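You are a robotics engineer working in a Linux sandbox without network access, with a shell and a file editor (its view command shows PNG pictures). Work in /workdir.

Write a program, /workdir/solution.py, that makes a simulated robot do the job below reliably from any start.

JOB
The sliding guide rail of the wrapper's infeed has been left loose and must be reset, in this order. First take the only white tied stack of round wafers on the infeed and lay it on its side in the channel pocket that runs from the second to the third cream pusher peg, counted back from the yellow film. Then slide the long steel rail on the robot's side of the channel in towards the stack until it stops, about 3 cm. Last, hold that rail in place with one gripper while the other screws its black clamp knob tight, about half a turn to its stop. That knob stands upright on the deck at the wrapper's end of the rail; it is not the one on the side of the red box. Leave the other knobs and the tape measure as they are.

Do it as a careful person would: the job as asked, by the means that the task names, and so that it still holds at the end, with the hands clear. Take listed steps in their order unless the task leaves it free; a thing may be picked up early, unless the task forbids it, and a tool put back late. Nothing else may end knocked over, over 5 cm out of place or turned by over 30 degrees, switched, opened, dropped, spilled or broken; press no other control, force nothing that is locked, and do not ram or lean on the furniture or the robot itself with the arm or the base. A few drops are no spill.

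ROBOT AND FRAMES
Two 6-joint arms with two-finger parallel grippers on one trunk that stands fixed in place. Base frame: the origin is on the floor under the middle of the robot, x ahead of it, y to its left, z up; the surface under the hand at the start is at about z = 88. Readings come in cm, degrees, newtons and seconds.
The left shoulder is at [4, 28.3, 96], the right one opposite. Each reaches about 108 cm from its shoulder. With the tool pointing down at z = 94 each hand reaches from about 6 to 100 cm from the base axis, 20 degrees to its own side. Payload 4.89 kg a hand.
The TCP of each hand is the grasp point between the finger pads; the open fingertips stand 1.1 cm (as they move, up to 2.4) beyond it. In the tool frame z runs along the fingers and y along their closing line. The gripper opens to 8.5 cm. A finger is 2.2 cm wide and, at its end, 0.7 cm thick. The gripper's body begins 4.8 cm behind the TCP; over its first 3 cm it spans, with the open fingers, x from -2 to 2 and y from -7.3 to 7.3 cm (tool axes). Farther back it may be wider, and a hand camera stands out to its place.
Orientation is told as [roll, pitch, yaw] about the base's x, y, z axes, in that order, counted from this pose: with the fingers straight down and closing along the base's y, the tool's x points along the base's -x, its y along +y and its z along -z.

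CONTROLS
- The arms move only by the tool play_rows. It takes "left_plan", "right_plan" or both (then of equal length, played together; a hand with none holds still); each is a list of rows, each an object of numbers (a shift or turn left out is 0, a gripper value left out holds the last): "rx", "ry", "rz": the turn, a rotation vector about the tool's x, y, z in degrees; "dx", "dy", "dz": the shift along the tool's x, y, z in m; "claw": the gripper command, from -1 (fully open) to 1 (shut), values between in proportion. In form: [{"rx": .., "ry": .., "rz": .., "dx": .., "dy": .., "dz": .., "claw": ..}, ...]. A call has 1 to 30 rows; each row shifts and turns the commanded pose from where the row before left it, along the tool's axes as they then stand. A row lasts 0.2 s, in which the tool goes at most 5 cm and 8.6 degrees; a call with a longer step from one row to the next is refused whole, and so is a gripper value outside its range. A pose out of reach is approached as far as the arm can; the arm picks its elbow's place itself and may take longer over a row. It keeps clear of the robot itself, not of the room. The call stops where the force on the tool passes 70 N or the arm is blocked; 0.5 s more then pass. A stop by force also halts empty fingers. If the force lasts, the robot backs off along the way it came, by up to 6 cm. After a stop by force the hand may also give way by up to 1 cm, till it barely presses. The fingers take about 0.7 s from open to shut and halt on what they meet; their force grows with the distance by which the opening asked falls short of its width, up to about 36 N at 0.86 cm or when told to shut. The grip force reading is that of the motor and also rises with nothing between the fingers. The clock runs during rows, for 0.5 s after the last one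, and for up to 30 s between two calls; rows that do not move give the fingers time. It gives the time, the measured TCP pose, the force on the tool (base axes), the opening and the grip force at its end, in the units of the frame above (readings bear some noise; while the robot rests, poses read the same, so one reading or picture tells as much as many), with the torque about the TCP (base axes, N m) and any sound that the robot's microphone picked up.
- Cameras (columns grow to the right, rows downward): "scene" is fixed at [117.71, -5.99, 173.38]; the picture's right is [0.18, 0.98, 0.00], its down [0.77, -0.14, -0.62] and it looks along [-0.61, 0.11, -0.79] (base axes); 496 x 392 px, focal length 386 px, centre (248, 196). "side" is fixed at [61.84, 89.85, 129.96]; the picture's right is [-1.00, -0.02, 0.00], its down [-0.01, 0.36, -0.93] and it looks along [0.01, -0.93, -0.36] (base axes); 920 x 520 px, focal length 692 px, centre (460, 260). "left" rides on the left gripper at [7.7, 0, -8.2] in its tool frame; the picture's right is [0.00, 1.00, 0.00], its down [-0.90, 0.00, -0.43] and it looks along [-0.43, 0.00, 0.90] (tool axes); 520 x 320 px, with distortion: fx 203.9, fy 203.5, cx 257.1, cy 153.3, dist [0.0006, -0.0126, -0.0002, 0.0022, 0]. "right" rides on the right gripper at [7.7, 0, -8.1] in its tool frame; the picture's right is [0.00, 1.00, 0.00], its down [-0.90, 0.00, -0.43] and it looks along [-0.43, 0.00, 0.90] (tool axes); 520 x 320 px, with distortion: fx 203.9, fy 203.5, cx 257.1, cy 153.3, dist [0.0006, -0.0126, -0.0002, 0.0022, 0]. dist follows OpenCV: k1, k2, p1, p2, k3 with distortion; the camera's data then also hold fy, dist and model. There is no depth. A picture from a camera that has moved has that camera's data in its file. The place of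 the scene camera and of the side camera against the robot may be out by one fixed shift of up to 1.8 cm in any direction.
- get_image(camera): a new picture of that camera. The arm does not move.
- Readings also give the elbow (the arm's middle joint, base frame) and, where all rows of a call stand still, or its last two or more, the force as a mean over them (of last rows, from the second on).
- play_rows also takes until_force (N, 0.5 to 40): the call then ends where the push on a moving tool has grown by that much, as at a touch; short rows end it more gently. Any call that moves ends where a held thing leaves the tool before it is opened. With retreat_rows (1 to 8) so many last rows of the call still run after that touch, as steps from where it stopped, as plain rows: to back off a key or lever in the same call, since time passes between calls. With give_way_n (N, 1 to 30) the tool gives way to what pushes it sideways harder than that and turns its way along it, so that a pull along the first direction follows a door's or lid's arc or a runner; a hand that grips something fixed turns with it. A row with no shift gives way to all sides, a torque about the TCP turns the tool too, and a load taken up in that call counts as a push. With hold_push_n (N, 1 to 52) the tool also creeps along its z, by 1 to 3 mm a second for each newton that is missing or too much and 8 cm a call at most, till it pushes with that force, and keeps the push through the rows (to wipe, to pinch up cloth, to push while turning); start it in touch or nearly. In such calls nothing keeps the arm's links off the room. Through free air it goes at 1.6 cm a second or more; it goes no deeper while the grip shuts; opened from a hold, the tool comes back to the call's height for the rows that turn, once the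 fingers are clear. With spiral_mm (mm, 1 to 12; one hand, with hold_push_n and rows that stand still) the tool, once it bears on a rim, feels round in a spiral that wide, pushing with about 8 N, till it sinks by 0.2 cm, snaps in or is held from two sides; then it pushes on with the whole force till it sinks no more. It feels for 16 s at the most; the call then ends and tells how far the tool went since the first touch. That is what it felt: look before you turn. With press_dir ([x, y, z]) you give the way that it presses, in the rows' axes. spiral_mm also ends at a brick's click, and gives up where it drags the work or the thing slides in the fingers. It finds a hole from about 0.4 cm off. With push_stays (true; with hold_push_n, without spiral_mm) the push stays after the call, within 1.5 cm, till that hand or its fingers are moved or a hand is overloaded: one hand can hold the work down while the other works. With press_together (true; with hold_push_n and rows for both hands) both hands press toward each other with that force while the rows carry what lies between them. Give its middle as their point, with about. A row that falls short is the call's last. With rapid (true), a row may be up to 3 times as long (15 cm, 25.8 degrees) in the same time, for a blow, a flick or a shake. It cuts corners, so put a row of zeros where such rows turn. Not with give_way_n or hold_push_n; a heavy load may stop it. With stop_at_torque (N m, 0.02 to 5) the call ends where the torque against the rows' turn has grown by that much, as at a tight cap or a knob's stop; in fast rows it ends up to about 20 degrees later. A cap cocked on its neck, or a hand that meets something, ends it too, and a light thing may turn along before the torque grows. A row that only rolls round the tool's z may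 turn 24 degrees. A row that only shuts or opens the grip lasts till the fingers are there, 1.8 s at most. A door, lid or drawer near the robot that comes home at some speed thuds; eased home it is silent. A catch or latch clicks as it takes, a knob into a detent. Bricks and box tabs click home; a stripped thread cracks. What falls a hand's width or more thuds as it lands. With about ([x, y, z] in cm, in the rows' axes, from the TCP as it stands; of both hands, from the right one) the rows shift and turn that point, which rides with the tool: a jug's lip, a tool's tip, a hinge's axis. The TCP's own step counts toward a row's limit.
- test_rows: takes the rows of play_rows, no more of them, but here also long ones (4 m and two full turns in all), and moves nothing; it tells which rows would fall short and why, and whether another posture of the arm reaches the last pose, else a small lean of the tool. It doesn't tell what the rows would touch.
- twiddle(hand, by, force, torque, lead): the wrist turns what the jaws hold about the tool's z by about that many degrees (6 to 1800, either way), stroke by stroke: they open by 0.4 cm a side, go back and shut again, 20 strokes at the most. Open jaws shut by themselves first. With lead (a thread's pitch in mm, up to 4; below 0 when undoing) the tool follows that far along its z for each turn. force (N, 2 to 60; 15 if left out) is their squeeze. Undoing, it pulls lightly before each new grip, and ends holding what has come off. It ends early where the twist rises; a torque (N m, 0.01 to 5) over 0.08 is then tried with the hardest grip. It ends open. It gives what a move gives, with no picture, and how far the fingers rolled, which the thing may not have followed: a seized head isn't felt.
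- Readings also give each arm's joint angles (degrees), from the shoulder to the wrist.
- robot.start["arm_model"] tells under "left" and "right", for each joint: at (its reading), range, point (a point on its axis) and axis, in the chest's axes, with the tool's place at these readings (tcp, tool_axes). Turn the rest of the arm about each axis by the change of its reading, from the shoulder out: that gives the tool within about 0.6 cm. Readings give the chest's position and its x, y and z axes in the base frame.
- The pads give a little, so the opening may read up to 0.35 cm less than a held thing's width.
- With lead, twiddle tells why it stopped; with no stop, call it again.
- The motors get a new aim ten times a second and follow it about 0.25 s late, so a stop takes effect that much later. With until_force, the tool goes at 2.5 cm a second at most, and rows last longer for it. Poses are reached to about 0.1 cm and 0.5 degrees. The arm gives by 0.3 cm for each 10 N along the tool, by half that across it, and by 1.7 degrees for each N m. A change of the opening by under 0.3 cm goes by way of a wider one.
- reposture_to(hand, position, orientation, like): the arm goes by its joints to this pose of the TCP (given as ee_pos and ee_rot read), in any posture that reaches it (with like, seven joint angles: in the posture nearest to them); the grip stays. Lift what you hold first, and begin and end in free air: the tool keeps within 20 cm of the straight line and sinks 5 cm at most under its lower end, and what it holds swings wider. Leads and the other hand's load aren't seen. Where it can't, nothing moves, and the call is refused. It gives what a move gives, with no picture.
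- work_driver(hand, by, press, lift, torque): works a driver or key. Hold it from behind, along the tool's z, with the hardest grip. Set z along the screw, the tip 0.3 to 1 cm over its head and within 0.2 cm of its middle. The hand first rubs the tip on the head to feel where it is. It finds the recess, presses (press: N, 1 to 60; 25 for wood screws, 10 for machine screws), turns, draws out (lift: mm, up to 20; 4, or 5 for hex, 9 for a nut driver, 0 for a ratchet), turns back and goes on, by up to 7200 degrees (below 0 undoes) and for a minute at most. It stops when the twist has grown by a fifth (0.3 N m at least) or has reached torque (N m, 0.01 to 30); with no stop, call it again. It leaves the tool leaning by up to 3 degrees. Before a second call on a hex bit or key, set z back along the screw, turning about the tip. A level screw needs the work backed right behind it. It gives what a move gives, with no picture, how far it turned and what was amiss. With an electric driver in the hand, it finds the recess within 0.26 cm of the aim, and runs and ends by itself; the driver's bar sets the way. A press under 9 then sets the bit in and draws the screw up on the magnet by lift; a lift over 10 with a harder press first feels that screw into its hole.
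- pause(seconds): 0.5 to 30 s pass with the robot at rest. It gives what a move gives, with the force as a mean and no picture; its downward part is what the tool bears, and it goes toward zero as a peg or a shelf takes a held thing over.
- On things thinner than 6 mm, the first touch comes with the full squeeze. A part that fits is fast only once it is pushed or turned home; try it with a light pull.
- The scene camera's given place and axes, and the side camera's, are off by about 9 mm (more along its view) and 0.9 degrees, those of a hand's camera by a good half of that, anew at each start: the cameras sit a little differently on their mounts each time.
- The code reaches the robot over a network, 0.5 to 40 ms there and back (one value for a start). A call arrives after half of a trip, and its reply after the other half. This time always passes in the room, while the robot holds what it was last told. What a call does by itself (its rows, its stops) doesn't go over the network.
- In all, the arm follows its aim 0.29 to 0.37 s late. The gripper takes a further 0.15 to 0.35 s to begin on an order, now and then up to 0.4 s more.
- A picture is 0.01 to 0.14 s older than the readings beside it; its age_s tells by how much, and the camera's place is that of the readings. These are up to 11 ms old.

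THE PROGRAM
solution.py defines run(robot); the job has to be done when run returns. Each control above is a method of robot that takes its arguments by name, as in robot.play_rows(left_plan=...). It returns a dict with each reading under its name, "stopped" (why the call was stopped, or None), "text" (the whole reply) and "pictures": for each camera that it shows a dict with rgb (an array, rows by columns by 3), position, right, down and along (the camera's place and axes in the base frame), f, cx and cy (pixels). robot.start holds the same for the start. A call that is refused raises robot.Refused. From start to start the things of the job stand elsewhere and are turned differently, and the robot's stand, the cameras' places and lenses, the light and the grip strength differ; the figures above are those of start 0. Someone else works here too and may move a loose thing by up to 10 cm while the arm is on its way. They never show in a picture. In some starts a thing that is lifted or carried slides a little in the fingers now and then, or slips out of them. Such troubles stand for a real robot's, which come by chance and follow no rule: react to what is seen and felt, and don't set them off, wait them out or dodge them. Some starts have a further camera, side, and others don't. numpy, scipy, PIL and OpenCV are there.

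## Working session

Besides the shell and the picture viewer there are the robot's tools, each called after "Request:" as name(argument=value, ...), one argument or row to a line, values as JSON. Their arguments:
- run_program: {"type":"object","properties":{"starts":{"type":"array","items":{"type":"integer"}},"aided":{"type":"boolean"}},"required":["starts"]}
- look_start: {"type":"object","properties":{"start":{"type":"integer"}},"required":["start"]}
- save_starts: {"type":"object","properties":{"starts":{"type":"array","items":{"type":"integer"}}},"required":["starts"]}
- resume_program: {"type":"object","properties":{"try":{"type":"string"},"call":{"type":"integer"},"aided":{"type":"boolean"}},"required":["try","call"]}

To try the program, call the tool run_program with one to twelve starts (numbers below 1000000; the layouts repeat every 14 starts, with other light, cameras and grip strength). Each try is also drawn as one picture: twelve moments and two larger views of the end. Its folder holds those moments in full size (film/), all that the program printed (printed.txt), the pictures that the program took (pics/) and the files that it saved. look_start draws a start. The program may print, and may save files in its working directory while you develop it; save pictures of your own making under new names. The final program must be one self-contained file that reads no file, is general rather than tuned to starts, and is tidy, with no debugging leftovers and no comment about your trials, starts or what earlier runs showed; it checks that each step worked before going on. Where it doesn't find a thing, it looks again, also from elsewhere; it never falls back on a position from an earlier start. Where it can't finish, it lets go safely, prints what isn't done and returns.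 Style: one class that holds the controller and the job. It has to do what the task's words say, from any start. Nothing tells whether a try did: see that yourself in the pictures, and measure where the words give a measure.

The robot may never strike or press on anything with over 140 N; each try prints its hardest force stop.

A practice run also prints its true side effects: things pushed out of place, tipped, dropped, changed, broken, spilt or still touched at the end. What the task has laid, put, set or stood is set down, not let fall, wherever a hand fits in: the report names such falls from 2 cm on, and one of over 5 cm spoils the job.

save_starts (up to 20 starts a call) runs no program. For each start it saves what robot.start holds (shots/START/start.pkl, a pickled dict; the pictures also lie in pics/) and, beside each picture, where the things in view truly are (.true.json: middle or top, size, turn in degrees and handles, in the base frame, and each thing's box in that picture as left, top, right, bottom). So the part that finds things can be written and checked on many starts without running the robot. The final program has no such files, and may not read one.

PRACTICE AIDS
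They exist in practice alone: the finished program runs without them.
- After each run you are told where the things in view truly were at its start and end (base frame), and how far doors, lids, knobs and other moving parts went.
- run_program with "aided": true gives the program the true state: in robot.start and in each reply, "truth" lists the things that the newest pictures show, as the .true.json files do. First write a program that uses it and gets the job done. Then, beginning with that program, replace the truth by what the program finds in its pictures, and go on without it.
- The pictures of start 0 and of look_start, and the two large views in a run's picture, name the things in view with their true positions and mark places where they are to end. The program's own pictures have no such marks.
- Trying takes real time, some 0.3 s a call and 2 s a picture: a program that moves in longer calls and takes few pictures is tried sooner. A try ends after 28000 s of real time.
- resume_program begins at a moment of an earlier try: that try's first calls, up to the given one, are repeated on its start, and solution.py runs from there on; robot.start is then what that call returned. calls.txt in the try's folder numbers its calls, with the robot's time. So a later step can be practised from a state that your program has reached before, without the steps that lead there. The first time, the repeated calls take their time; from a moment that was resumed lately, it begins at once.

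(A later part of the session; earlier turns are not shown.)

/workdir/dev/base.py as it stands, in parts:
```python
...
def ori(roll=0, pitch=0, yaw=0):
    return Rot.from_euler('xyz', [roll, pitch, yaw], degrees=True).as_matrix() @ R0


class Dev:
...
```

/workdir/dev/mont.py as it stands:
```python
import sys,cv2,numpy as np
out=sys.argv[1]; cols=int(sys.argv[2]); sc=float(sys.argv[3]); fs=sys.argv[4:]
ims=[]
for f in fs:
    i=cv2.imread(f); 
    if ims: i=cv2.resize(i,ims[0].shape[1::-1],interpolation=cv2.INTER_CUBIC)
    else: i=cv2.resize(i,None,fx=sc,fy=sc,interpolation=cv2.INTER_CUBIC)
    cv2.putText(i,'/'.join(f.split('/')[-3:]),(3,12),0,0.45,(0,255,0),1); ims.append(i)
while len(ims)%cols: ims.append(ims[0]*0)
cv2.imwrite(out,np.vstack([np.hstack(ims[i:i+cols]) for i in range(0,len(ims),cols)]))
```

View /tmp/a.png

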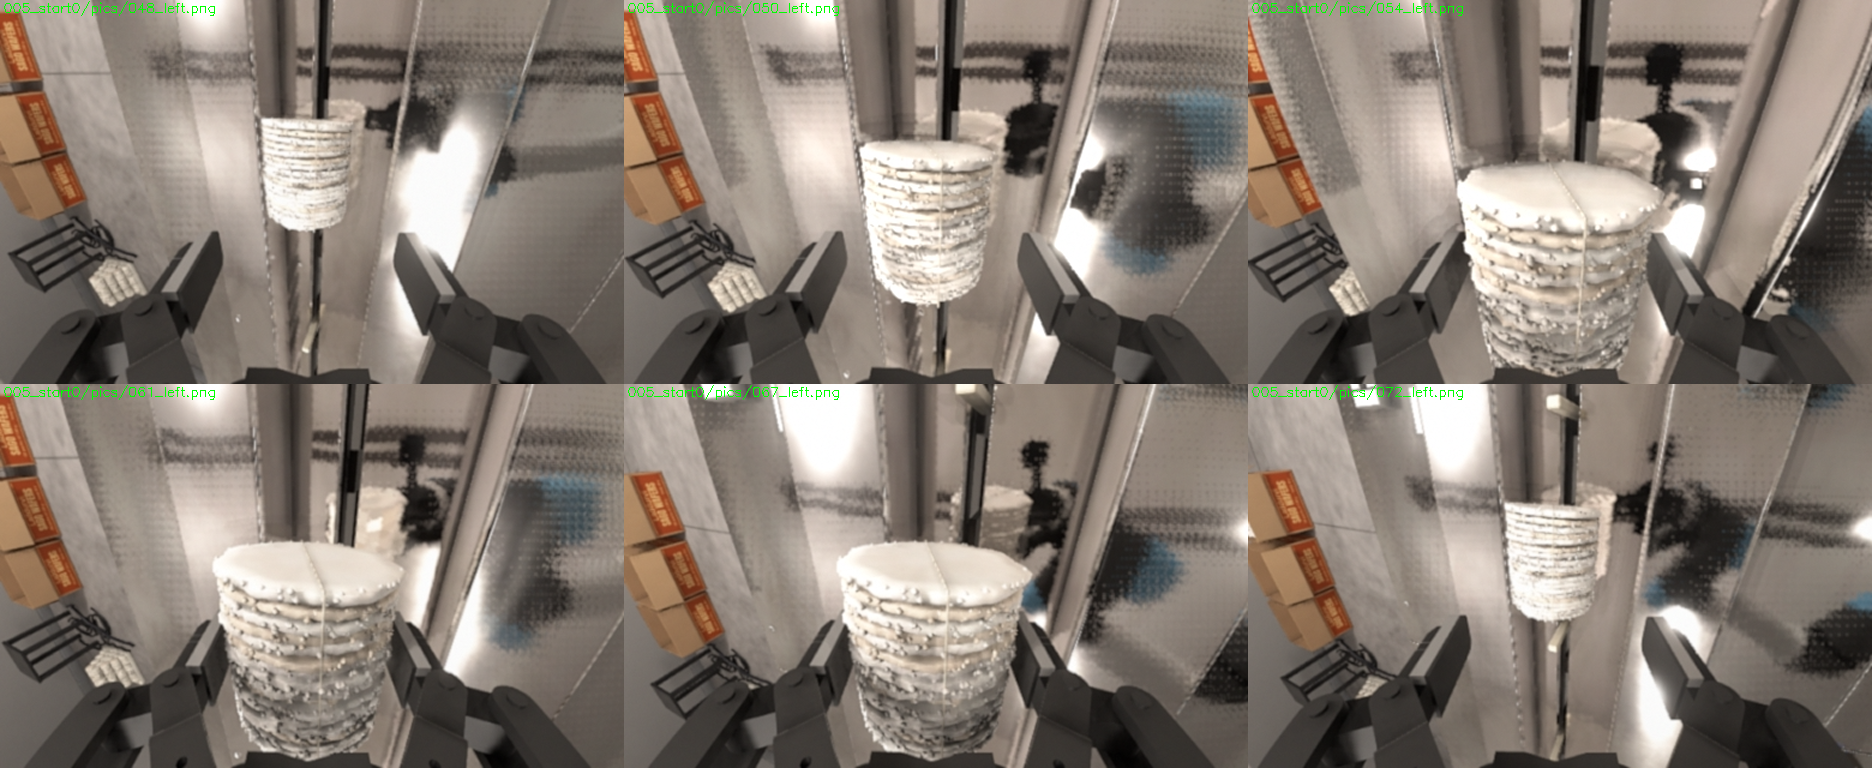

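```bash
cd /workdir
cat > dev/e5.py <<'E'
def run(robot):
    d = Dev(robot)
    out = {'start': {k: v for k, v in robot.start.items()}, 'shots': []}
    truth = {}
    def shot(cam, tag):
        r = robot.get_image(camera=cam)
        for t in r['truth']:
            truth[t['name']] = t
        out['shots'].append(dict(tag=tag, cam=cam, pic=r['pictures'][cam], truth=r['truth'], state={k: v for k, v in d.s.items() if k not in ('pictures', 'truth')}))
    def go(**t):
        d.go(**t)
        d.s = robot.pause(seconds=0.5)
    go(left=([66, 35, 113], ori()), right=([66, -15, 113], ori()))
    shot('left', 'A'); shot('right', 'A')
    go(left=([66, 13, 113], ori()), right=([66, -33, 113], ori()))
    shot('left', 'B'); shot('right', 'B')
    st = truth['fanned tied wafer stack']; k = np.array(truth['head clamp knob']['centre'])
    c = np.array(st['centre']); xc = k[0] + 17.2
    go(left=([c[0] - 1, c[1], 106], ori()), right=([xc - 3, k[1] + 24, 105], ori()))
    shot('left', 'C'); shot('right', 'C')
    st = truth['fanned tied wafer stack']; c = np.array(st['centre'])
    yaw = (st['yaw'] + 80) % 180 - 80
    R = ori(0, 0, yaw)
    if abs(yaw) > 60:
        R = Rot.from_rotvec([0, -np.radians(20), 0]).as_matrix() @ R
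    go(left=(c - R[:, 2] * 11, R), right=([k[0] + 3, k[1], 100], ori()))
    shot('left', 'D'); shot('right', 'D')
    go(left=([xc - 8, k[1] + 45, 102], ori(0, 0, 90)), right=([k[0], k[1], 98], ori(0, 0, 90)))
    shot('left', 'E'); shot('right', 'E')
    pickle.dump(out, open('data.pkl', 'wb'))
E
cat dev/base.py dev/e5.py | sed 's/^            print(h, .aim.*$/            pass/' > solution.py
```

```text
(no output)
```

Request:
run_program(
  starts=[1,2,3,4,5,6,7],
  aided=true,
)

```text
start 1: the program ran to its end; ended at 19 s after 20 calls; force stops 0; side effects: none; picture: runs/006_start1/film.png
truly, at the start (base frame, cm): fanned tied wafer stack middle [83.4, 36.8, 91.8], turned -134.0 degrees; head feed pocket top [85.0, -8.7, 88.0], turned -90.0 degrees; sliding guide rail middle [74.7, 41.3, 90.3], slid to 3.0 (shut 0.0, open 3.0); head clamp knob middle [67.8, -35.0, 90.6], turned to 170.0 degrees (shut 0.0, open 180.0); tape measure middle [69.6, 35.0, 91.4], turned -90.0 degrees
truly, at the end (base frame, cm): fanned tied wafer stack middle [83.4, 36.8, 91.8], turned -134.0 degrees; head feed pocket top [85.0, -8.7, 88.0], turned -90.0 degrees; sliding guide rail middle [74.7, 41.3, 90.3], slid to 3.0 (shut 0.0, open 3.0); head clamp knob middle [67.8, -35.0, 90.6], turned to 170.0 degrees (shut 0.0, open 180.0); chain pusher middle [85.0, 2.1, 88.2], slid to -0.0 (shut -10.4, open 0.4); chain pusher middle [85.0, -40.9, 88.2], slid to -0.0 (shut -10.4, open 0.4); chain pusher middle [85.0, 23.6, 88.2], slid to -0.0 (shut -10.4, open 0.4); chain carrier middle [85.4, 11.7, 79.4], slid to 0.0 (shut -122.3, open 89.0); chain pusher middle [85.0, -19.4, 88.2], slid to -0.0 (shut -10.4, open 0.4); chain carrier middle [85.4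, 2.1, 79.4], slid to 0.0 (shut -132.0, open 79.3); former width knob middle [73.7, -60.0, 94.0], turned to 0.0 degrees (shut 0.0, open 270.0); chain carrier middle [85.4, 23.6, 79.4], slid to 0.0 (shut -110.4, open 100.8); former cheek middle [80.4, -59.3, 92.4], slid to 0.0 (shut 0.0, open 1.2); tape measure middle [69.6, 35.0, 91.4], turned -90.0 degrees; chain carrier middle [85.4, -9.8, 79.4], slid to 0.0 (shut -143.8, open 67.5); heater switch middle [50.1, -61.0, 94.1], turned to 60.0 degrees (shut 0.0, open 60.0)
truly, parts that move: sliding guide rail slides from 0 (shut) to 30 (open) mm: 30 at the start, 30 to 30 on the way, 30 at the end; head clamp knob turns from 0 (shut) to 180 (open) degrees: 170 at the start, 170 to 170 on the way, 170 at the end; chain pusher slides from -104 (shut) to 4 (open) mm: -0 at the start, -0 to -0 on the way, -0 at the end; chain carrier slides from -1438 (shut) to 675 (open) mm: 0 at the start, 0 to 0 on the way, 0 at the end; chain carrier slides from -1320 (shut) to 793 (open) mm: 0 at the start, 0 to 0 on the way, 0 at the end; former width knob turns from 0 (shut) to 270 (open) degrees: 0 at the start, 0 to 0 on the way, 0 at the end; unwind roller turns from 0 (shut) to 360 (open) degrees: -0.1 at the start, -0.1 to -0.1 on the way, -0.1 at the end; former cheek slides from 0 (shut) to 12 (open) mm: 0 at the start, 0 to 0 on the way, 0 at the end

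start 2: the program ran to its end; ended at 20 s after 20 calls; force stops 0; side effects: none; picture: runs/006_start2/film.png
truly, at the start (base frame, cm): fanned tied wafer stack middle [84.6, 35.9, 91.7], turned -4.0 degrees; head feed pocket top [85.0, -13.7, 88.0], turned -90.0 degrees; sliding guide rail middle [74.7, 36.2, 90.3], slid to 3.0 (shut 0.0, open 3.0); head clamp knob middle [67.8, -40.0, 90.6], turned to 170.0 degrees (shut 0.0, open 180.0); tape measure middle [52.0, 26.5, 91.3], turned -90.0 degrees; chain pusher middle [85.0, 18.5, 88.2], slid to -0.0 (shut -10.4, open 0.4); heater switch middle [50.0, -66.0, 94.1], turned to 60.0 degrees (shut 0.0, open 60.0)
truly, at the end (base frame, cm): fanned tied wafer stack middle [84.6, 35.9, 91.7], turned -4.0 degrees; head feed pocket top [85.0, -13.7, 88.0], turned -90.0 degrees; sliding guide rail middle [74.7, 36.2, 90.3], slid to 3.0 (shut 0.0, open 3.0); head clamp knob middle [67.8, -40.0, 90.6], turned to 170.0 degrees (shut 0.0, open 180.0); chain pusher middle [85.0, -3.0, 88.2], slid to -0.0 (shut -10.4, open 0.4); chain pusher middle [85.0, -46.0, 88.2], slid to -0.0 (shut -10.4, open 0.4); chain pusher middle [85.0, 18.5, 88.2], slid to -0.0 (shut -10.4, open 0.4); chain carrier middle [85.5, 6.6, 79.4], slid to 0.0 (shut -122.3, open 89.0); chain pusher middle [85.0, -24.5, 88.2], slid to -0.0 (shut -10.4, open 0.4); chain carrier middle [85.4, -3.0, 79.4], slid to 0.0 (shut -132.0, open 79.3); former width knob middle [73.6, -65.0, 94.0], turned to 0.0 degrees (shut 0.0, open 270.0); chain carrier middle [85.4, -46.0, 79.4], slid to 0.0 (shut -175.0, open 36.3); chain carrier middle [85.5, 18.5, 79.4], slid to 0.0 (shut -110.4, open 100.8); former cheek middle [80.4, -64.3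, 92.4], slid to 0.0 (shut 0.0, open 1.2); chain carrier middle [85.4, -24.5, 79.4], slid to 0.0 (shut -153.4, open 57.8); chain carrier middle [85.4, -14.9, 79.4], slid to 0.0 (shut -143.8, open 67.5)
truly, parts that move: sliding guide rail slides from 0 (shut) to 30 (open) mm: 30 at the start, 30 to 30 on the way, 30 at the end; head clamp knob turns from 0 (shut) to 180 (open) degrees: 170 at the start, 170 to 170 on the way, 170 at the end; chain pusher slides from -104 (shut) to 4 (open) mm: -0 at the start, -0 to -0 on the way, -0 at the end; heater switch turns from 0 (shut) to 60 (open) degrees: 60 at the start, 60 to 60 on the way, 60 at the end; chain carrier slides from -1438 (shut) to 675 (open) mm: 0 at the start, 0 to 0 on the way, 0 at the end; chain carrier slides from -1534 (shut) to 578 (open) mm: 0 at the start, 0 to 0 on the way, 0 at the end; chain carrier slides from -1320 (shut) to 793 (open) mm: 0 at the start, 0 to 0 on the way, 0 at the end; chain carrier slides from -1223 (shut) to 890 (open) mm: 0 at the start, 0 to 0 on the way, 0 at the end

start 3: the program ran to its end; ended at 21 s after 20 calls; force stops 0; side effects: none; picture: runs/006_start3/film.png
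truly, at the start (base frame, cm): fanned tied wafer stack middle [83.6, 37.8, 91.7], turned 93.0 degrees; head feed pocket top [85.0, -8.7, 88.0], turned -90.0 degrees; sliding guide rail middle [74.7, 41.2, 90.3], slid to 3.0 (shut 0.0, open 3.0); head clamp knob middle [67.8, -35.0, 90.6], turned to 170.0 degrees (shut 0.0, open 180.0); tape measure middle [45.4, 35.0, 91.3], turned -90.0 degrees
truly, at the end (base frame, cm): fanned tied wafer stack middle [83.6, 37.8, 91.7], turned 93.0 degrees; head feed pocket top [85.0, -8.7, 88.0], turned -90.0 degrees; sliding guide rail middle [74.7, 41.2, 90.3], slid to 3.0 (shut 0.0, open 3.0); head clamp knob middle [67.8, -35.0, 90.6], turned to 170.0 degrees (shut 0.0, open 180.0); chain pusher middle [85.0, 2.0, 88.2], slid to -0.0 (shut -10.4, open 0.4); chain pusher middle [85.0, -41.0, 88.2], slid to -0.0 (shut -10.4, open 0.4); chain pusher middle [85.0, 23.5, 88.2], slid to -0.0 (shut -10.4, open 0.4); chain carrier middle [85.5, 11.6, 79.4], slid to 0.0 (shut -122.3, open 89.0); chain pusher middle [85.0, -19.5, 88.2], slid to -0.0 (shut -10.4, open 0.4); chain carrier middle [85.5, 2.0, 79.4], slid to 0.0 (shut -132.0, open 79.3); former width knob middle [73.6, -60.0, 94.0], turned to 0.0 degrees (shut 0.0, open 270.0); chain carrier middle [85.5, 23.5, 79.4], slid to 0.0 (shut -110.4, open 100.8); former cheek middle [80.4, -59.3, 92.4], slid to 0.0 (shut 0.0, open 1.2); heater switch middle [50.0, -61.0, 94.1], turned to 60.0 degrees (shut 0.0, open 60.0); chain carrier middle [85.5, 33.1, 79.4], slid to 0.0 (shut -100.8, open 110.4); chain pusher middle [85.0, 45.0, 88.2], slid to -0.0 (shut -10.4, open 0.4)
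truly, parts that move: sliding guide rail slides from 0 (shut) to 30 (open) mm: 30 at the start, 30 to 30 on the way, 30 at the end; head clamp knob turns from 0 (shut) to 180 (open) degrees: 170 at the start, 170 to 170 on the way, 170 at the end; chain pusher slides from -104 (shut) to 4 (open) mm: -0 at the start, -0 to -0 on the way, -0 at the end; former width knob turns from 0 (shut) to 270 (open) degrees: 0 at the start, 0 to 0 on the way, 0 at the end; unwind roller turns from 0 (shut) to 360 (open) degrees: -0.1 at the start, -0.1 to -0.1 on the way, -0.1 at the end; former cheek slides from 0 (shut) to 12 (open) mm: 0 at the start, 0 to 0 on the way, 0 at the end; heater switch turns from 0 (shut) to 60 (open) degrees: 60 at the start, 60 to 60 on the way, 60 at the end; chain carrier slides from -1320 (shut) to 793 (open) mm: 0 at the start, 0 to 0 on the way, 0 at the end

start 4: the program ran to its end; ended at 20 s after 20 calls; force stops 0; side effects: none; picture: runs/006_start4/film.png
truly, at the start (base frame, cm): fanned tied wafer stack middle [78.1, 24.0, 91.7], turned 9.0 degrees; head feed pocket top [80.0, -13.7, 88.0], turned -90.0 degrees; sliding guide rail middle [69.7, 36.2, 90.3], slid to 3.0 (shut 0.0, open 3.0); head clamp knob middle [62.8, -40.0, 90.6], turned to 170.0 degrees (shut 0.0, open 180.0); tape measure middle [47.0, 20.7, 91.3], turned -90.0 degrees; chain pusher middle [80.0, -24.5, 88.2], slid to -0.0 (shut -10.4, open 0.4)
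truly, at the end (base frame, cm): fanned tied wafer stack middle [78.1, 24.0, 91.7], turned 9.0 degrees; head feed pocket top [80.0, -13.7, 88.0], turned -90.0 degrees; sliding guide rail middle [69.7, 36.2, 90.3], slid to 3.0 (shut 0.0, open 3.0); head clamp knob middle [62.8, -40.0, 90.6], turned to 170.0 degrees (shut 0.0, open 180.0); chain pusher middle [80.0, -3.0, 88.2], slid to -0.0 (shut -10.4, open 0.4); chain pusher middle [80.0, -46.0, 88.2], slid to -0.0 (shut -10.4, open 0.4); chain pusher middle [80.0, 18.5, 88.2], slid to -0.0 (shut -10.4, open 0.4); chain carrier middle [80.5, 6.6, 79.4], slid to 0.0 (shut -122.3, open 89.0); chain pusher middle [80.0, 6.6, 78.2], slid to -0.0 (shut -0.4, open 10.4); chain pusher middle [80.0, -24.5, 88.2], slid to -0.0 (shut -10.4, open 0.4); chain carrier middle [80.4, -3.0, 79.4], slid to 0.0 (shut -132.0, open 79.3); former width knob middle [68.6, -65.0, 94.0], turned to 0.0 degrees (shut 0.0, open 270.0); chain carrier middle [80.4, -46.0, 79.4], slid to 0.0 (shut -175.0, open 36.3); chain carrier middle [80.5, 18.5, 79.4], slid to 0.0 (shut -110.4, open 100.8); former cheek middle [75.4, -64.3, 92.4], slid to 0.0 (shut 0.0, open 1.2); chain carrier middle [80.4, -24.5, 79.4], slid to 0.0 (shut -153.4, open 57.8)
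truly, parts that move: sliding guide rail slides from 0 (shut) to 30 (open) mm: 30 at the start, 30 to 30 on the way, 30 at the end; head clamp knob turns from 0 (shut) to 180 (open) degrees: 170 at the start, 170 to 170 on the way, 170 at the end; chain pusher slides from -104 (shut) to 4 (open) mm: -0 at the start, -0 to -0 on the way, -0 at the end; chain carrier slides from -1438 (shut) to 675 (open) mm: 0 at the start, 0 to 0 on the way, 0 at the end; chain carrier slides from -1008 (shut) to 1104 (open) mm: 0 at the start, 0 to 0 on the way, 0 at the end; chain carrier slides from -1534 (shut) to 578 (open) mm: 0 at the start, 0 to 0 on the way, 0 at the end; chain pusher slides from -4 (shut) to 104 (open) mm: -0 at the start, -0 to -0 on the way, -0 at the end; chain carrier slides from -1320 (shut) to 793 (open) mm: 0 at the start, 0 to 0 on the way, 0 at the end

start 5: the program ran to its end; ended at 21 s after 20 calls; force stops 0; side effects: none; picture: runs/006_start5/film.png
truly, at the start (base frame, cm): fanned tied wafer stack middle [79.5, 19.4, 91.7], turned 0.0 degrees; head feed pocket top [80.0, -18.7, 88.0], turned -90.0 degrees; sliding guide rail middle [69.7, 31.3, 90.3], slid to 3.0 (shut 0.0, open 3.0); head clamp knob middle [62.8, -45.0, 90.6], turned to 170.0 degrees (shut 0.0, open 180.0); tape measure middle [47.0, 14.3, 91.3], turned -90.0 degrees; chain pusher middle [80.0, 13.6, 88.2], slid to -0.0 (shut -10.4, open 0.4)
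truly, at the end (base frame, cm): fanned tied wafer stack middle [79.5, 19.4, 91.7], turned 0.0 degrees; head feed pocket top [80.0, -18.7, 88.0], turned -90.0 degrees; sliding guide rail middle [69.7, 31.3, 90.3], slid to 3.0 (shut 0.0, open 3.0); head clamp knob middle [62.8, -45.0, 90.6], turned to 170.0 degrees (shut 0.0, open 180.0); chain pusher middle [80.0, -7.9, 88.2], slid to -0.0 (shut -10.4, open 0.4); chain pusher middle [80.0, -50.9, 88.2], slid to -0.0 (shut -10.4, open 0.4); chain pusher middle [80.0, 13.6, 88.2], slid to -0.0 (shut -10.4, open 0.4); chain carrier middle [80.5, 1.7, 79.4], slid to 0.0 (shut -122.3, open 89.0); chain pusher middle [80.0, -29.4, 88.2], slid to -0.0 (shut -10.4, open 0.4); chain carrier middle [80.5, -7.9, 79.4], slid to 0.0 (shut -132.0, open 79.3); former width knob middle [68.7, -70.0, 94.0], turned to 0.0 degrees (shut 0.0, open 270.0); chain carrier middle [80.5, 13.6, 79.4], slid to 0.0 (shut -110.4, open 100.8); former cheek middle [75.5, -69.3, 92.4], slid to 0.0 (shut 0.0, open 1.2); tape measure middle [47.0, 14.3, 91.3], turned -90.0 degrees; heater switch middle [45.1, -71.0, 94.1], turned to 60.0 degrees (shut 0.0, open 60.0); chain pusher middle [80.0, -72.4, 88.2], slid to -0.0 (shut -10.4, open 0.4)
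truly, parts that move: sliding guide rail slides from 0 (shut) to 30 (open) mm: 30 at the start, 30 to 30 on the way, 30 at the end; head clamp knob turns from 0 (shut) to 180 (open) degrees: 170 at the start, 170 to 170 on the way, 170 at the end; chain pusher slides from -104 (shut) to 4 (open) mm: -0 at the start, -0 to -0 on the way, -0 at the end; unwind roller turns from 0 (shut) to 360 (open) degrees: -0.1 at the start, -0.1 to -0.1 on the way, -0.1 at the end; former width knob turns from 0 (shut) to 270 (open) degrees: 0 at the start, 0 to 0 on the way, 0 at the end; former cheek slides from 0 (shut) to 12 (open) mm: 0 at the start, 0 to 0 on the way, 0 at the end; chain carrier slides from -1438 (shut) to 675 (open) mm: 0 at the start, 0 to 0 on the way, 0 at the end; chain carrier slides from -1320 (shut) to 793 (open) mm: 0 at the start, 0 to 0 on the way, 0 at the end

start 6: the program ran to its end; ended at 20 s after 20 calls; force stops 0; side effects: none; picture: runs/006_start6/film.png
truly, at the start (base frame, cm): fanned tied wafer stack middle [80.0, 34.6, 91.6], turned -90.0 degrees; head feed pocket top [80.0, -13.7, 88.0], turned -90.0 degrees; sliding guide rail middle [69.7, 36.3, 90.3], slid to 3.0 (shut 0.0, open 3.0); head clamp knob middle [62.8, -40.0, 90.6], turned to 170.0 degrees (shut 0.0, open 180.0); tape measure middle [35.5, 30.2, 91.3], turned -94.0 degrees; chain pusher middle [80.0, -24.5, 88.2], slid to -0.0 (shut -10.4, open 0.4); chain pusher middle [80.0, 18.5, 88.2], slid to -0.0 (shut -10.4, open 0.4)
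truly, at the end (base frame, cm): fanned tied wafer stack middle [80.0, 34.6, 91.6], turned -90.0 degrees; head feed pocket top [80.0, -13.7, 88.0], turned -90.0 degrees; sliding guide rail middle [69.7, 36.3, 90.3], slid to 3.0 (shut 0.0, open 3.0); head clamp knob middle [62.8, -40.0, 90.6], turned to 170.0 degrees (shut 0.0, open 180.0); chain pusher middle [80.0, -3.0, 88.2], slid to -0.0 (shut -10.4, open 0.4); chain pusher middle [80.0, -46.0, 88.2], slid to -0.0 (shut -10.4, open 0.4); chain pusher middle [80.0, 18.5, 88.2], slid to -0.0 (shut -10.4, open 0.4); chain carrier middle [80.5, 6.7, 79.4], slid to 0.0 (shut -122.3, open 89.0); chain pusher middle [80.0, -24.5, 88.2], slid to -0.0 (shut -10.4, open 0.4); chain carrier middle [80.5, -3.0, 79.4], slid to 0.0 (shut -132.0, open 79.3); former width knob middle [68.7, -65.0, 94.0], turned to 0.0 degrees (shut 0.0, open 270.0); chain carrier middle [80.5, 18.5, 79.4], slid to 0.0 (shut -110.4, open 100.8); former cheek middle [75.4, -64.3, 92.4], slid to 0.0 (shut 0.0, open 1.2); heater switch middle [45.1, -66.0, 94.1], turned to 60.0 degrees (shut 0.0, open 60.0); chain carrier middle [80.5, 28.2, 79.4], slid to 0.0 (shut -100.8, open 110.4); chain pusher middle [80.0, -67.5, 88.2], slid to -0.0 (shut -10.4, open 0.4)
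truly, parts that move: sliding guide rail slides from 0 (shut) to 30 (open) mm: 30 at the start, 30 to 30 on the way, 30 at the end; head clamp knob turns from 0 (shut) to 180 (open) degrees: 170 at the start, 170 to 170 on the way, 170 at the end; chain pusher slides from -104 (shut) to 4 (open) mm: -0 at the start, -0 to -0 on the way, -0 at the end; unwind roller turns from 0 (shut) to 360 (open) degrees: -0.1 at the start, -0.1 to -0.1 on the way, -0.1 at the end; former width knob turns from 0 (shut) to 270 (open) degrees: 0 at the start, 0 to 0 on the way, 0 at the end; former cheek slides from 0 (shut) to 12 (open) mm: 0 at the start, 0 to 0 on the way, 0 at the end; heater switch turns from 0 (shut) to 60 (open) degrees: 60 at the start, 60 to 60 on the way, 60 at the end; chain carrier slides from -1008 (shut) to 1104 (open) mm: 0 at the start, 0 to 0 on the way, 0 at the end

start 7: the program ran to its end; ended at 21 s after 20 calls; force stops 0; side effects: none; picture: runs/006_start7/film.png
truly, at the start (base frame, cm): fanned tied wafer stack middle [75.0, 34.6, 91.6], turned -90.0 degrees; head feed pocket top [75.0, -13.7, 88.0], turned -90.0 degrees; sliding guide rail middle [64.7, 36.2, 90.3], slid to 3.0 (shut 0.0, open 3.0); head clamp knob middle [57.8, -40.0, 90.6], turned to 170.0 degrees (shut 0.0, open 180.0); tape measure middle [42.0, 24.3, 91.3], turned -90.0 degrees; chain pusher middle [75.0, 18.5, 88.2], slid to -0.0 (shut -10.4, open 0.4); chain pusher middle [75.0, 40.0, 88.2], slid to -0.0 (shut -10.4, open 0.4)
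truly, at the end (base frame, cm): fanned tied wafer stack middle [75.0, 34.6, 91.6], turned -90.0 degrees; head feed pocket top [75.0, -13.7, 88.0], turned -90.0 degrees; sliding guide rail middle [64.7, 36.2, 90.3], slid to 3.0 (shut 0.0, open 3.0); head clamp knob middle [57.8, -40.0, 90.6], turned to 170.0 degrees (shut 0.0, open 180.0); chain pusher middle [75.0, -3.0, 88.2], slid to -0.0 (shut -10.4, open 0.4); chain pusher middle [75.0, -46.0, 88.2], slid to -0.0 (shut -10.4, open 0.4); chain pusher middle [75.0, 18.5, 88.2], slid to -0.0 (shut -10.4, open 0.4); chain carrier middle [75.5, 6.6, 79.4], slid to 0.0 (shut -122.3, open 89.0); chain pusher middle [75.0, -24.5, 88.2], slid to -0.0 (shut -10.4, open 0.4); chain carrier middle [75.4, -3.0, 79.4], slid to 0.0 (shut -132.0, open 79.3); former width knob middle [63.6, -65.0, 94.0], turned to 0.0 degrees (shut 0.0, open 270.0); chain carrier middle [75.5, 18.5, 79.4], slid to 0.0 (shut -110.4, open 100.8); former cheek middle [70.4, -64.3, 92.4], slid to 0.0 (shut 0.0, open 1.2); heater switch middle [40.0, -66.0, 94.1], turned to 60.0 degrees (shut 0.0, open 60.0); tape measure middle [42.0, 24.3, 91.3], turned -90.0 degrees; chain carrier middle [75.5, 28.1, 79.4], slid to 0.0 (shut -100.8, open 110.4)
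truly, parts that move: sliding guide rail slides from 0 (shut) to 30 (open) mm: 30 at the start, 30 to 30 on the way, 30 at the end; head clamp knob turns from 0 (shut) to 180 (open) degrees: 170 at the start, 170 to 170 on the way, 170 at the end; chain pusher slides from -104 (shut) to 4 (open) mm: -0 at the start, -0 to -0 on the way, -0 at the end; unwind roller turns from 0 (shut) to 360 (open) degrees: -0.1 at the start, -0.1 to -0.1 on the way, -0.1 at the end; former width knob turns from 0 (shut) to 270 (open) degrees: 0 at the start, 0 to 0 on the way, 0 at the end; former cheek slides from 0 (shut) to 12 (open) mm: 0 at the start, 0 to 0 on the way, 0 at the end; chain carrier slides from -1008 (shut) to 1104 (open) mm: 0 at the start, 0 to 0 on the way, 0 at the end; chain carrier slides from -1320 (shut) to 793 (open) mm: 0 at the start, 0 to 0 on the way, 0 at the end
```

```bash
cd /workdir; cat > dev/util.py <<'E'
import pickle,glob,numpy as np,cv2,sys
from scipy.spatial.transform import Rotation as Rot
R0=np.diag([-1.,1,-1])
def ori(r=0,p=0,y=0): return Rot.from_euler('xyz',[r,p,y],degrees=True).as_matrix()@R0
def load(): return {f.split('/')[-2]:pickle.load(open(f,'rb')) for f in sorted(glob.glob('/workdir/runs/*/data.pkl'))}
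def tile(ims,cols):
    ims=list(ims)
    while len(ims)%cols: ims.append(ims[0]*0)
    return np.vstack([np.hstack(ims[i:i+cols]) for i in range(0,len(ims),cols)])
def save(f,im): cv2.imwrite(f,np.ascontiguousarray(im[...,::-1]) if im.ndim==3 else im)
E
cat > /tmp/t.py <<'E'
sys_path=__import__('sys').path.insert(0,'/workdir/dev')
from util import *
D=load(); out=[]
for name,d in list(D.items()):
  for h in ('left','right'):
    sh=[s for s in d['shots'] if s['cam']==h and s['tag'] in 'AB']
    s=sh[0]; p=s['pic']; R=ori(*s['state'][h+'_ee_rot']); t=np.array(s['state'][h+'_ee_pos'])
    C=np.array([p['right'],p['down'],p['along']])@R; c=R.T@(p['position']-t)
    print(name,h,c.round(2),C.round(3)[2],p['f'],p['fy'],p['cx'],p['cy'],p['dist'],s['state'][h+'_grip_width'])
    if name[-1] not in '123': continue
    im=np.max([x['pic']['rgb'] for x in sh]+[d['start']['pictures'][h]['rgb']],0)
    im=(255*(im/255.)**0.6).astype(np.uint8)
    K=np.array([[p['f'],0,p['cx']],[0,p['fy'],p['cy']],[0,0,1]])
    S=3; im=cv2.resize(im,None,fx=S,fy=S,interpolation=cv2.INTER_CUBIC)
    for sg in (1,-1):
      P=np.array([[x,sg*y,z] for x in (1.1,-1.1) for y in (4.26,5.0) for z in (1.1,-2.65)])
      uv=cv2.projectPoints((P-c)@C.T,np.zeros(3),np.zeros(3),K,p['dist'])[0][:,0]
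      for u in uv: cv2.circle(im,tuple(((u+.5)*S-.5).round().astype(int)),2,(255,0,0),-1)
    out.append(im[170*S:,100*S:420*S])
save('/tmp/a.png',tile(out,2))
E
python3 /tmp/t.py
```

```text
006_start1 left [ 7.66  0.1  -8.09] [-0.43   0.001  0.903] 203.9 203.5 257.1 153.3 [ 0.0006 -0.0126 -0.0002  0.0022  0.    ] 8.53
006_start1 right [ 7.74 -0.07 -8.23] [-0.429  0.002  0.903] 203.9 203.5 257.1 153.3 [ 0.0006 -0.0126 -0.0002  0.0022  0.    ] 8.53
006_start2 left [ 7.61  0.   -8.06] [-0.43  -0.001  0.903] 203.9 203.5 257.1 153.3 [ 0.0006 -0.0126 -0.0002  0.0022  0.    ] 8.51
006_start2 right [ 7.77  0.04 -8.21] [-0.43  -0.     0.903] 203.9 203.5 257.1 153.3 [ 0.0006 -0.0126 -0.0002  0.0022  0.    ] 8.53
006_start3 left [ 7.84  0.03 -8.01] [-0.431 -0.001  0.902] 203.9 203.5 257.1 153.3 [ 0.0006 -0.0126 -0.0002  0.0022  0.    ] 8.49
006_start3 right [ 7.65 -0.05 -8.18] [-0.431 -0.001  0.902] 203.9 203.5 257.1 153.3 [ 0.0006 -0.0126 -0.0002  0.0022  0.    ] 8.51
006_start4 left [ 7.75 -0.05 -8.08] [-0.432 -0.     0.902] 203.9 203.5 257.1 153.3 [ 0.0006 -0.0126 -0.0002  0.0022  0.    ] 8.55
006_start4 right [ 7.36  0.02 -7.58] [-0.432  0.     0.902] 203.9 203.5 257.1 153.3 [ 0.0006 -0.0126 -0.0002  0.0022  0.    ] 8.51
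006_start5 left [ 7.75 -0.02 -8.06] [-0.431 -0.002  0.902] 203.9 203.5 257.1 153.3 [ 0.0006 -0.0126 -0.0002  0.0022  0.    ] 8.52
006_start5 right [ 7.63 -0.03 -8.21] [-0.432 -0.001  0.902] 203.9 203.5 257.1 153.3 [ 0.0006 -0.0126 -0.0002  0.0022  0.    ] 8.52
006_start6 left [ 7.72  0.03 -8.06] [-0.431  0.     0.902] 203.9 203.5 257.1 153.3 [ 0.0006 -0.0126 -0.0002  0.0022  0.    ] 8.52
006_start6 right [ 7.67 -0.08 -8.16] [-0.431 -0.     0.902] 203.9 203.5 257.1 153.3 [ 0.0006 -0.0126 -0.0002  0.0022  0.    ] 8.55
006_start7 left [ 7.77  0.03 -8.07] [-0.43  -0.     0.903] 203.9 203.5 257.1 153.3 [ 0.0006 -0.0126 -0.0002  0.0022  0.    ] 8.52
006_start7 right [ 7.63 -0.04 -8.18] [-0.431  0.     0.902] 203.9 203.5 257.1 153.3 [ 0.0006 -0.0126 -0.0002  0.0022  0.    ] 8.51
```

View /tmp/a.png

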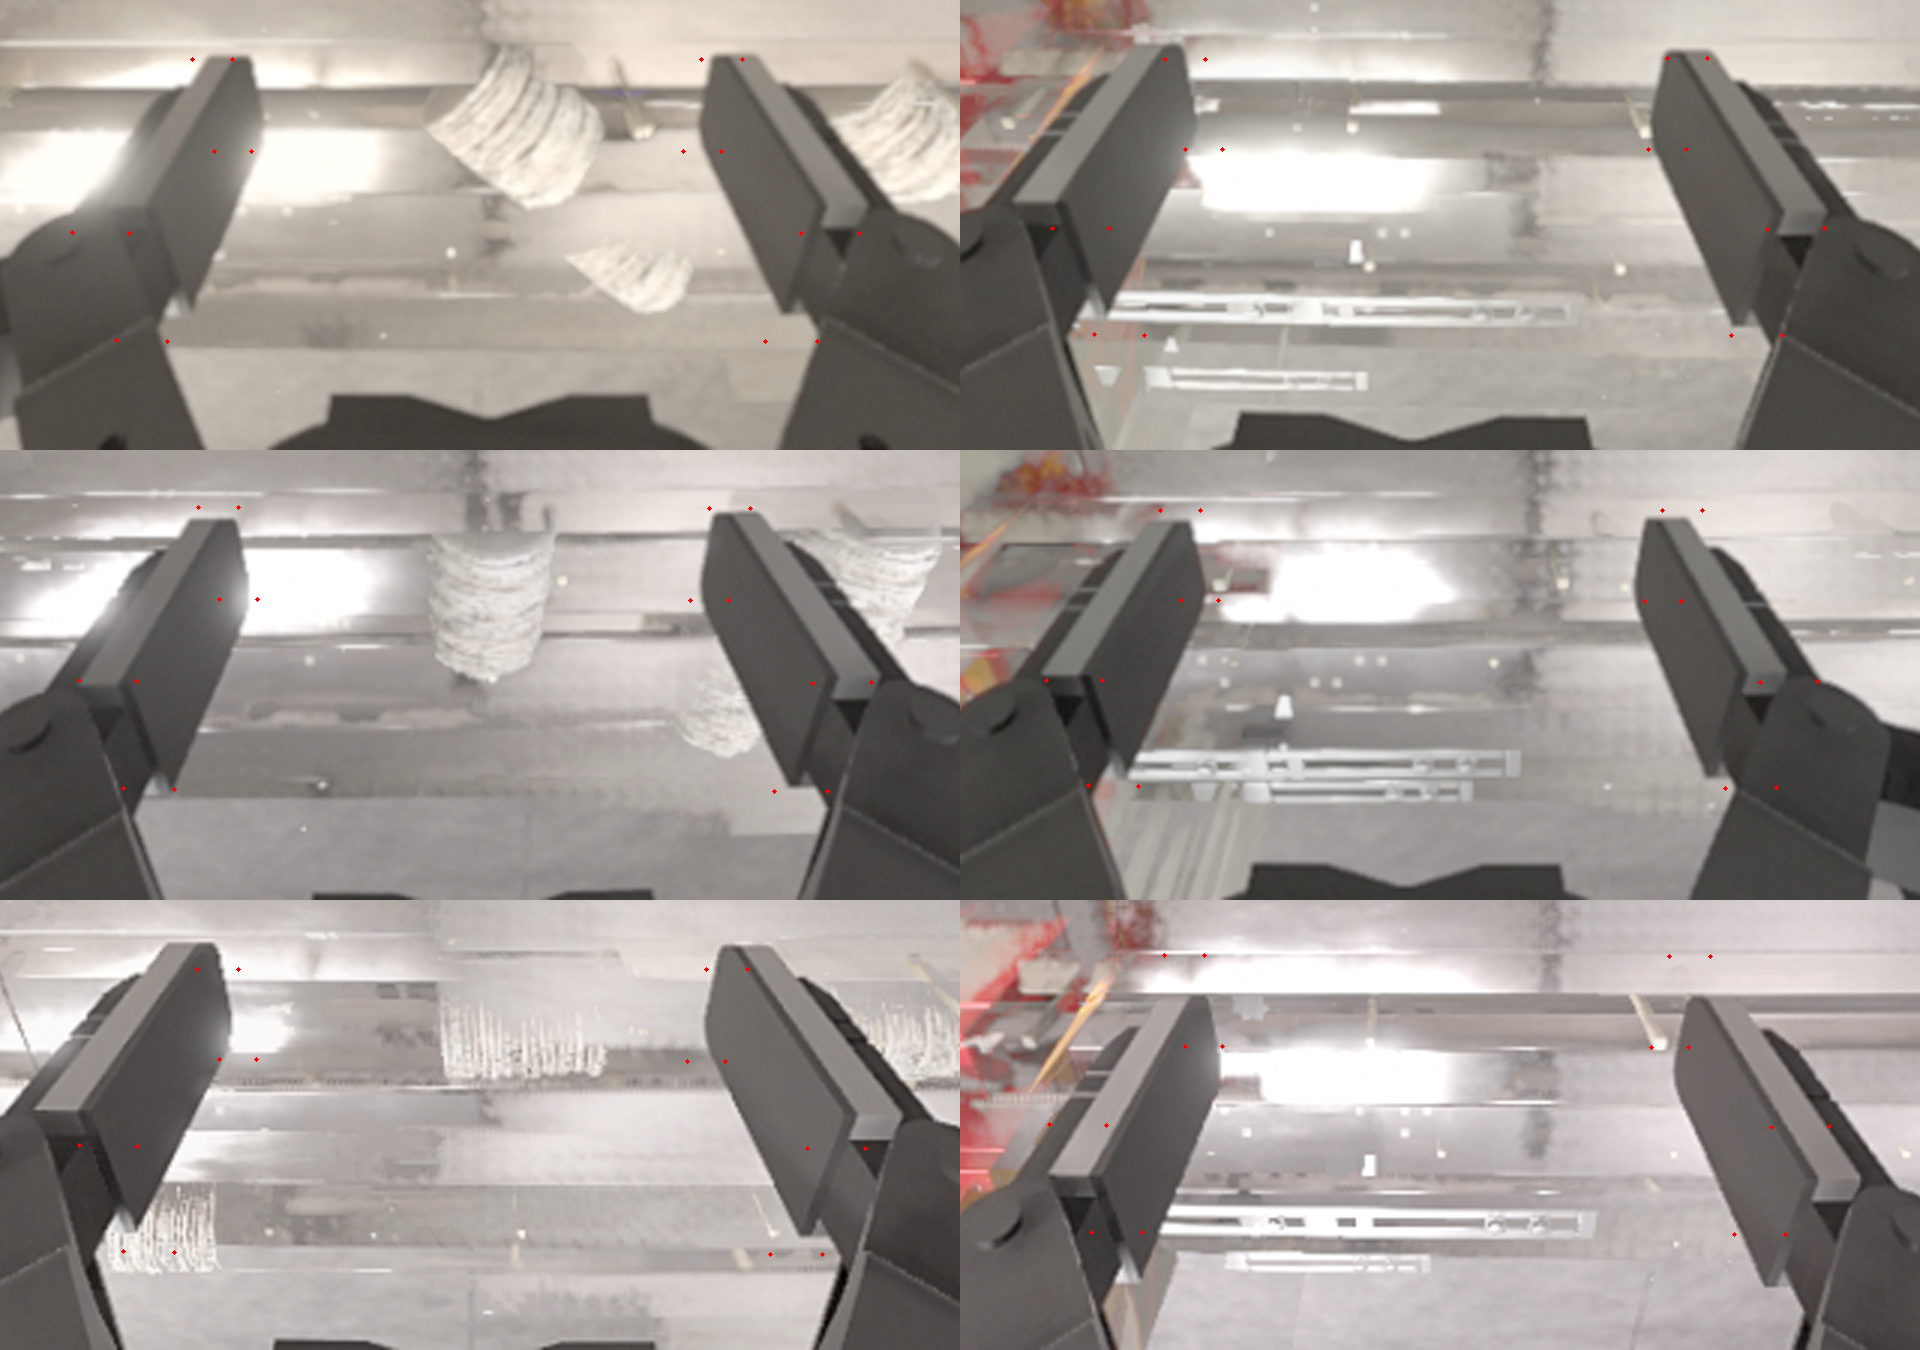

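```bash
cd /workdir; cat > /tmp/t.py <<'E'
sys_path=__import__('sys').path.insert(0,'/workdir/dev')
from util import *
D=load(); out=[]
for name,d in list(D.items())[2:4]:
  for h in ('left','right'):
    for s in [dict(pic=d['start']['pictures'][h],state=d['start'],tag='0')]+[s for s in d['shots'] if s['cam']==h]:
      p=s['pic']; R=ori(*s['state'][h+'_ee_rot']); t=np.array(s['state'][h+'_ee_pos'])
      C=np.array([p['right'],p['down'],p['along']])@R; c=R.T@(p['position']-t)
      print(name,h,s['tag'],c.round(2),C.round(3)[2],t,s['state'][h+'_ee_rot'],s['state']['clock'],p['age_s'])
import glob
cs={'left':[],'right':[]}
for f in glob.glob('shots/*/start.pkl'):
  s=pickle.load(open(f,'rb'))
  for h in cs:
      p=s['pictures'][h]; R=ori(*s[h+'_ee_rot']); t=np.array(s[h+'_ee_pos'])
      C=np.array([p['right'],p['down'],p['along']])@R; c=R.T@(p['position']-t); cs[h].append(np.r_[c,C[2]])
for h in cs: print(np.mean(cs[h],0).round(4),np.std(cs[h],0).round(4))
E
python3 /tmp/t.py
```

```text
006_start3 left 0 [ 7.86  0.03 -8.05] [-0.431 -0.001  0.902] [ 40.14  62.08 117.13] [0.0, 0.0, 0.0] 0.0 0.024
006_start3 left A [ 7.84  0.03 -8.01] [-0.431 -0.001  0.902] [ 65.89  34.91 113.25] [0.0, 0.0, 0.0] 3.8 0.051
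006_start3 left B [ 7.84  0.   -8.01] [-0.431 -0.001  0.903] [ 65.9   12.93 113.1 ] [0.0, 0.0, 0.0] 7.5 0.051
006_start3 left C [ 7.88  0.03 -8.01] [-0.431 -0.     0.902] [ 82.68  37.5  106.13] [0.0, 0.0, 0.0] 11.8 0.027
006_start3 left D [ 7.76  0.09 -8.03] [-0.43  -0.001  0.903] [ 79.66  37.83 101.99] [-20.0, 1.1, 92.8] 16.8 0.05
006_start3 left E [ 7.76  0.08 -8.  ] [-0.43  -0.     0.903] [ 76.77   9.84 101.95] [0.1, -0.1, 90.1] 20.9 0.037
006_start3 right 0 [ 7.69 -0.03 -8.21] [-0.431 -0.001  0.902] [ 43.16 -19.61 123.29] [0.0, 0.0, 0.0] 0.0 0.023
006_start3 right A [ 7.65 -0.05 -8.18] [-0.431 -0.001  0.902] [ 65.91 -15.2  113.13] [0.0, 0.0, 0.0] 3.8 0.036
006_start3 right B [ 7.67 -0.06 -8.18] [-0.431 -0.001  0.902] [ 66.09 -32.88 112.94] [0.0, 0.0, 0.0] 7.5 0.046
006_start3 right C [ 7.65 -0.08 -8.18] [-0.431 -0.001  0.902] [ 81.71 -10.93 105.33] [0.0, 0.0, 0.0] 11.8 0.045
006_start3 right D [ 7.67 -0.05 -8.18] [-0.431 -0.001  0.902] [ 70.89 -35.17  99.9 ] [0.0, 0.0, 0.0] 16.8 0.045
006_start3 right E [ 7.75 -0.   -8.2 ] [-0.43  -0.001  0.903] [ 67.84 -35.04  97.81] [0.0, 0.1, 89.9] 20.9 0.022
006_start4 left 0 [ 7.75 -0.03 -8.08] [-0.432  0.     0.902] [ 44.29  17.   121.56] [0.0, 0.0, 0.0] 0.0 0.035
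006_start4 left A [ 7.75 -0.05 -8.08] [-0.432 -0.     0.902] [ 65.8   34.99 112.96] [0.0, 0.0, 0.0] 3.3 0.019
006_start4 left B [ 7.73 -0.05 -8.09] [-0.432  0.     0.902] [ 66.24  12.86 112.96] [0.0, 0.0, 0.0] 7.2 0.023
006_start4 left C [ 7.74 -0.06 -8.06] [-0.432  0.     0.902] [ 77.06  23.98 106.35] [0.0, 0.0, 0.0] 11.1 0.041
006_start4 left D [ 7.75 -0.03 -8.06] [-0.431  0.     0.902] [ 77.99  24.01 102.73] [-0.1, 0.2, 9.1] 15.2 0.036
006_start4 left E [ 7.73  0.06 -8.05] [-0.431 -0.002  0.902] [ 71.92   5.13 101.91] [0.2, 0.0, 90.0] 19.4 0.017
006_start4 right 0 [ 7.36  0.03 -7.59] [-0.431  0.001  0.902] [ 51.34 -22.51 119.84] [0.0, 0.0, 0.0] 0.0 0.035
006_start4 right A [ 7.36  0.02 -7.58] [-0.432  0.     0.902] [ 65.97 -15.01 112.83] [0.0, 0.0, 0.0] 3.3 0.036
006_start4 right B [ 7.33  0.03 -7.57] [-0.431  0.     0.902] [ 65.72 -32.98 113.02] [0.0, 0.0, 0.0] 7.2 0.02
006_start4 right C [ 7.34  0.01 -7.57] [-0.431  0.     0.902] [ 76.74 -16.08 105.07] [0.0, 0.0, 0.0] 11.1 0.025
006_start4 right D [ 7.34  0.03 -7.57] [-0.431  0.     0.902] [ 65.59 -40.27 100.49] [0.0, 0.0, 0.0] 15.2 0.019
006_start4 right E [ 7.4  -0.04 -7.58] [-0.431 -0.001  0.902] [ 62.79 -40.    97.96] [0.1, 0.0, 90.1] 19.4 0.034
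[ 7.7065e+00  5.5000e-03 -8.0695e+00 -4.3080e-01 -1.0000e-04  9.0250e-01] [0.0632 0.0472 0.0136 0.0008 0.001  0.0004]
[ 7.6726e+00 -2.0000e-03 -8.1624e+00 -4.3070e-01  1.0000e-04  9.0250e-01] [0.0876 0.059  0.1321 0.0007 0.0011 0.0004]
```

```bash
cd /workdir; cat > /tmp/t.py <<'E'
sys_path=__import__('sys').path.insert(0,'/workdir/dev')
from util import *
D=load(); out=[]
for name,d in D.items():
  row=[]
  for s in d['shots']:
    if s['cam']=='left' and s['tag'] in 'ABCD':
      t=[t for t in s['truth'] if 'stack' in t['name']]
      b=t[0]['box'] if t else [200,100,300,200]
      u,v=(b[0]+b[2])/2,(b[1]+b[3])/2
      row.append(cv2.resize(cv2.getRectSubPix(s['pic']['rgb'],(130,130),(u,v)),(260,260),interpolation=cv2.INTER_CUBIC))
  out.append(np.vstack(row))
save('/tmp/a.png',np.hstack(out))
E
python3 /tmp/t.py
```

```text
Traceback (most recent call last):
  File "/tmp/t.py", line 9, in <module>
    b=t[0]['box'] if t else [200,100,300,200]
      ~~~~^^^^^^^
KeyError: 'box'
```

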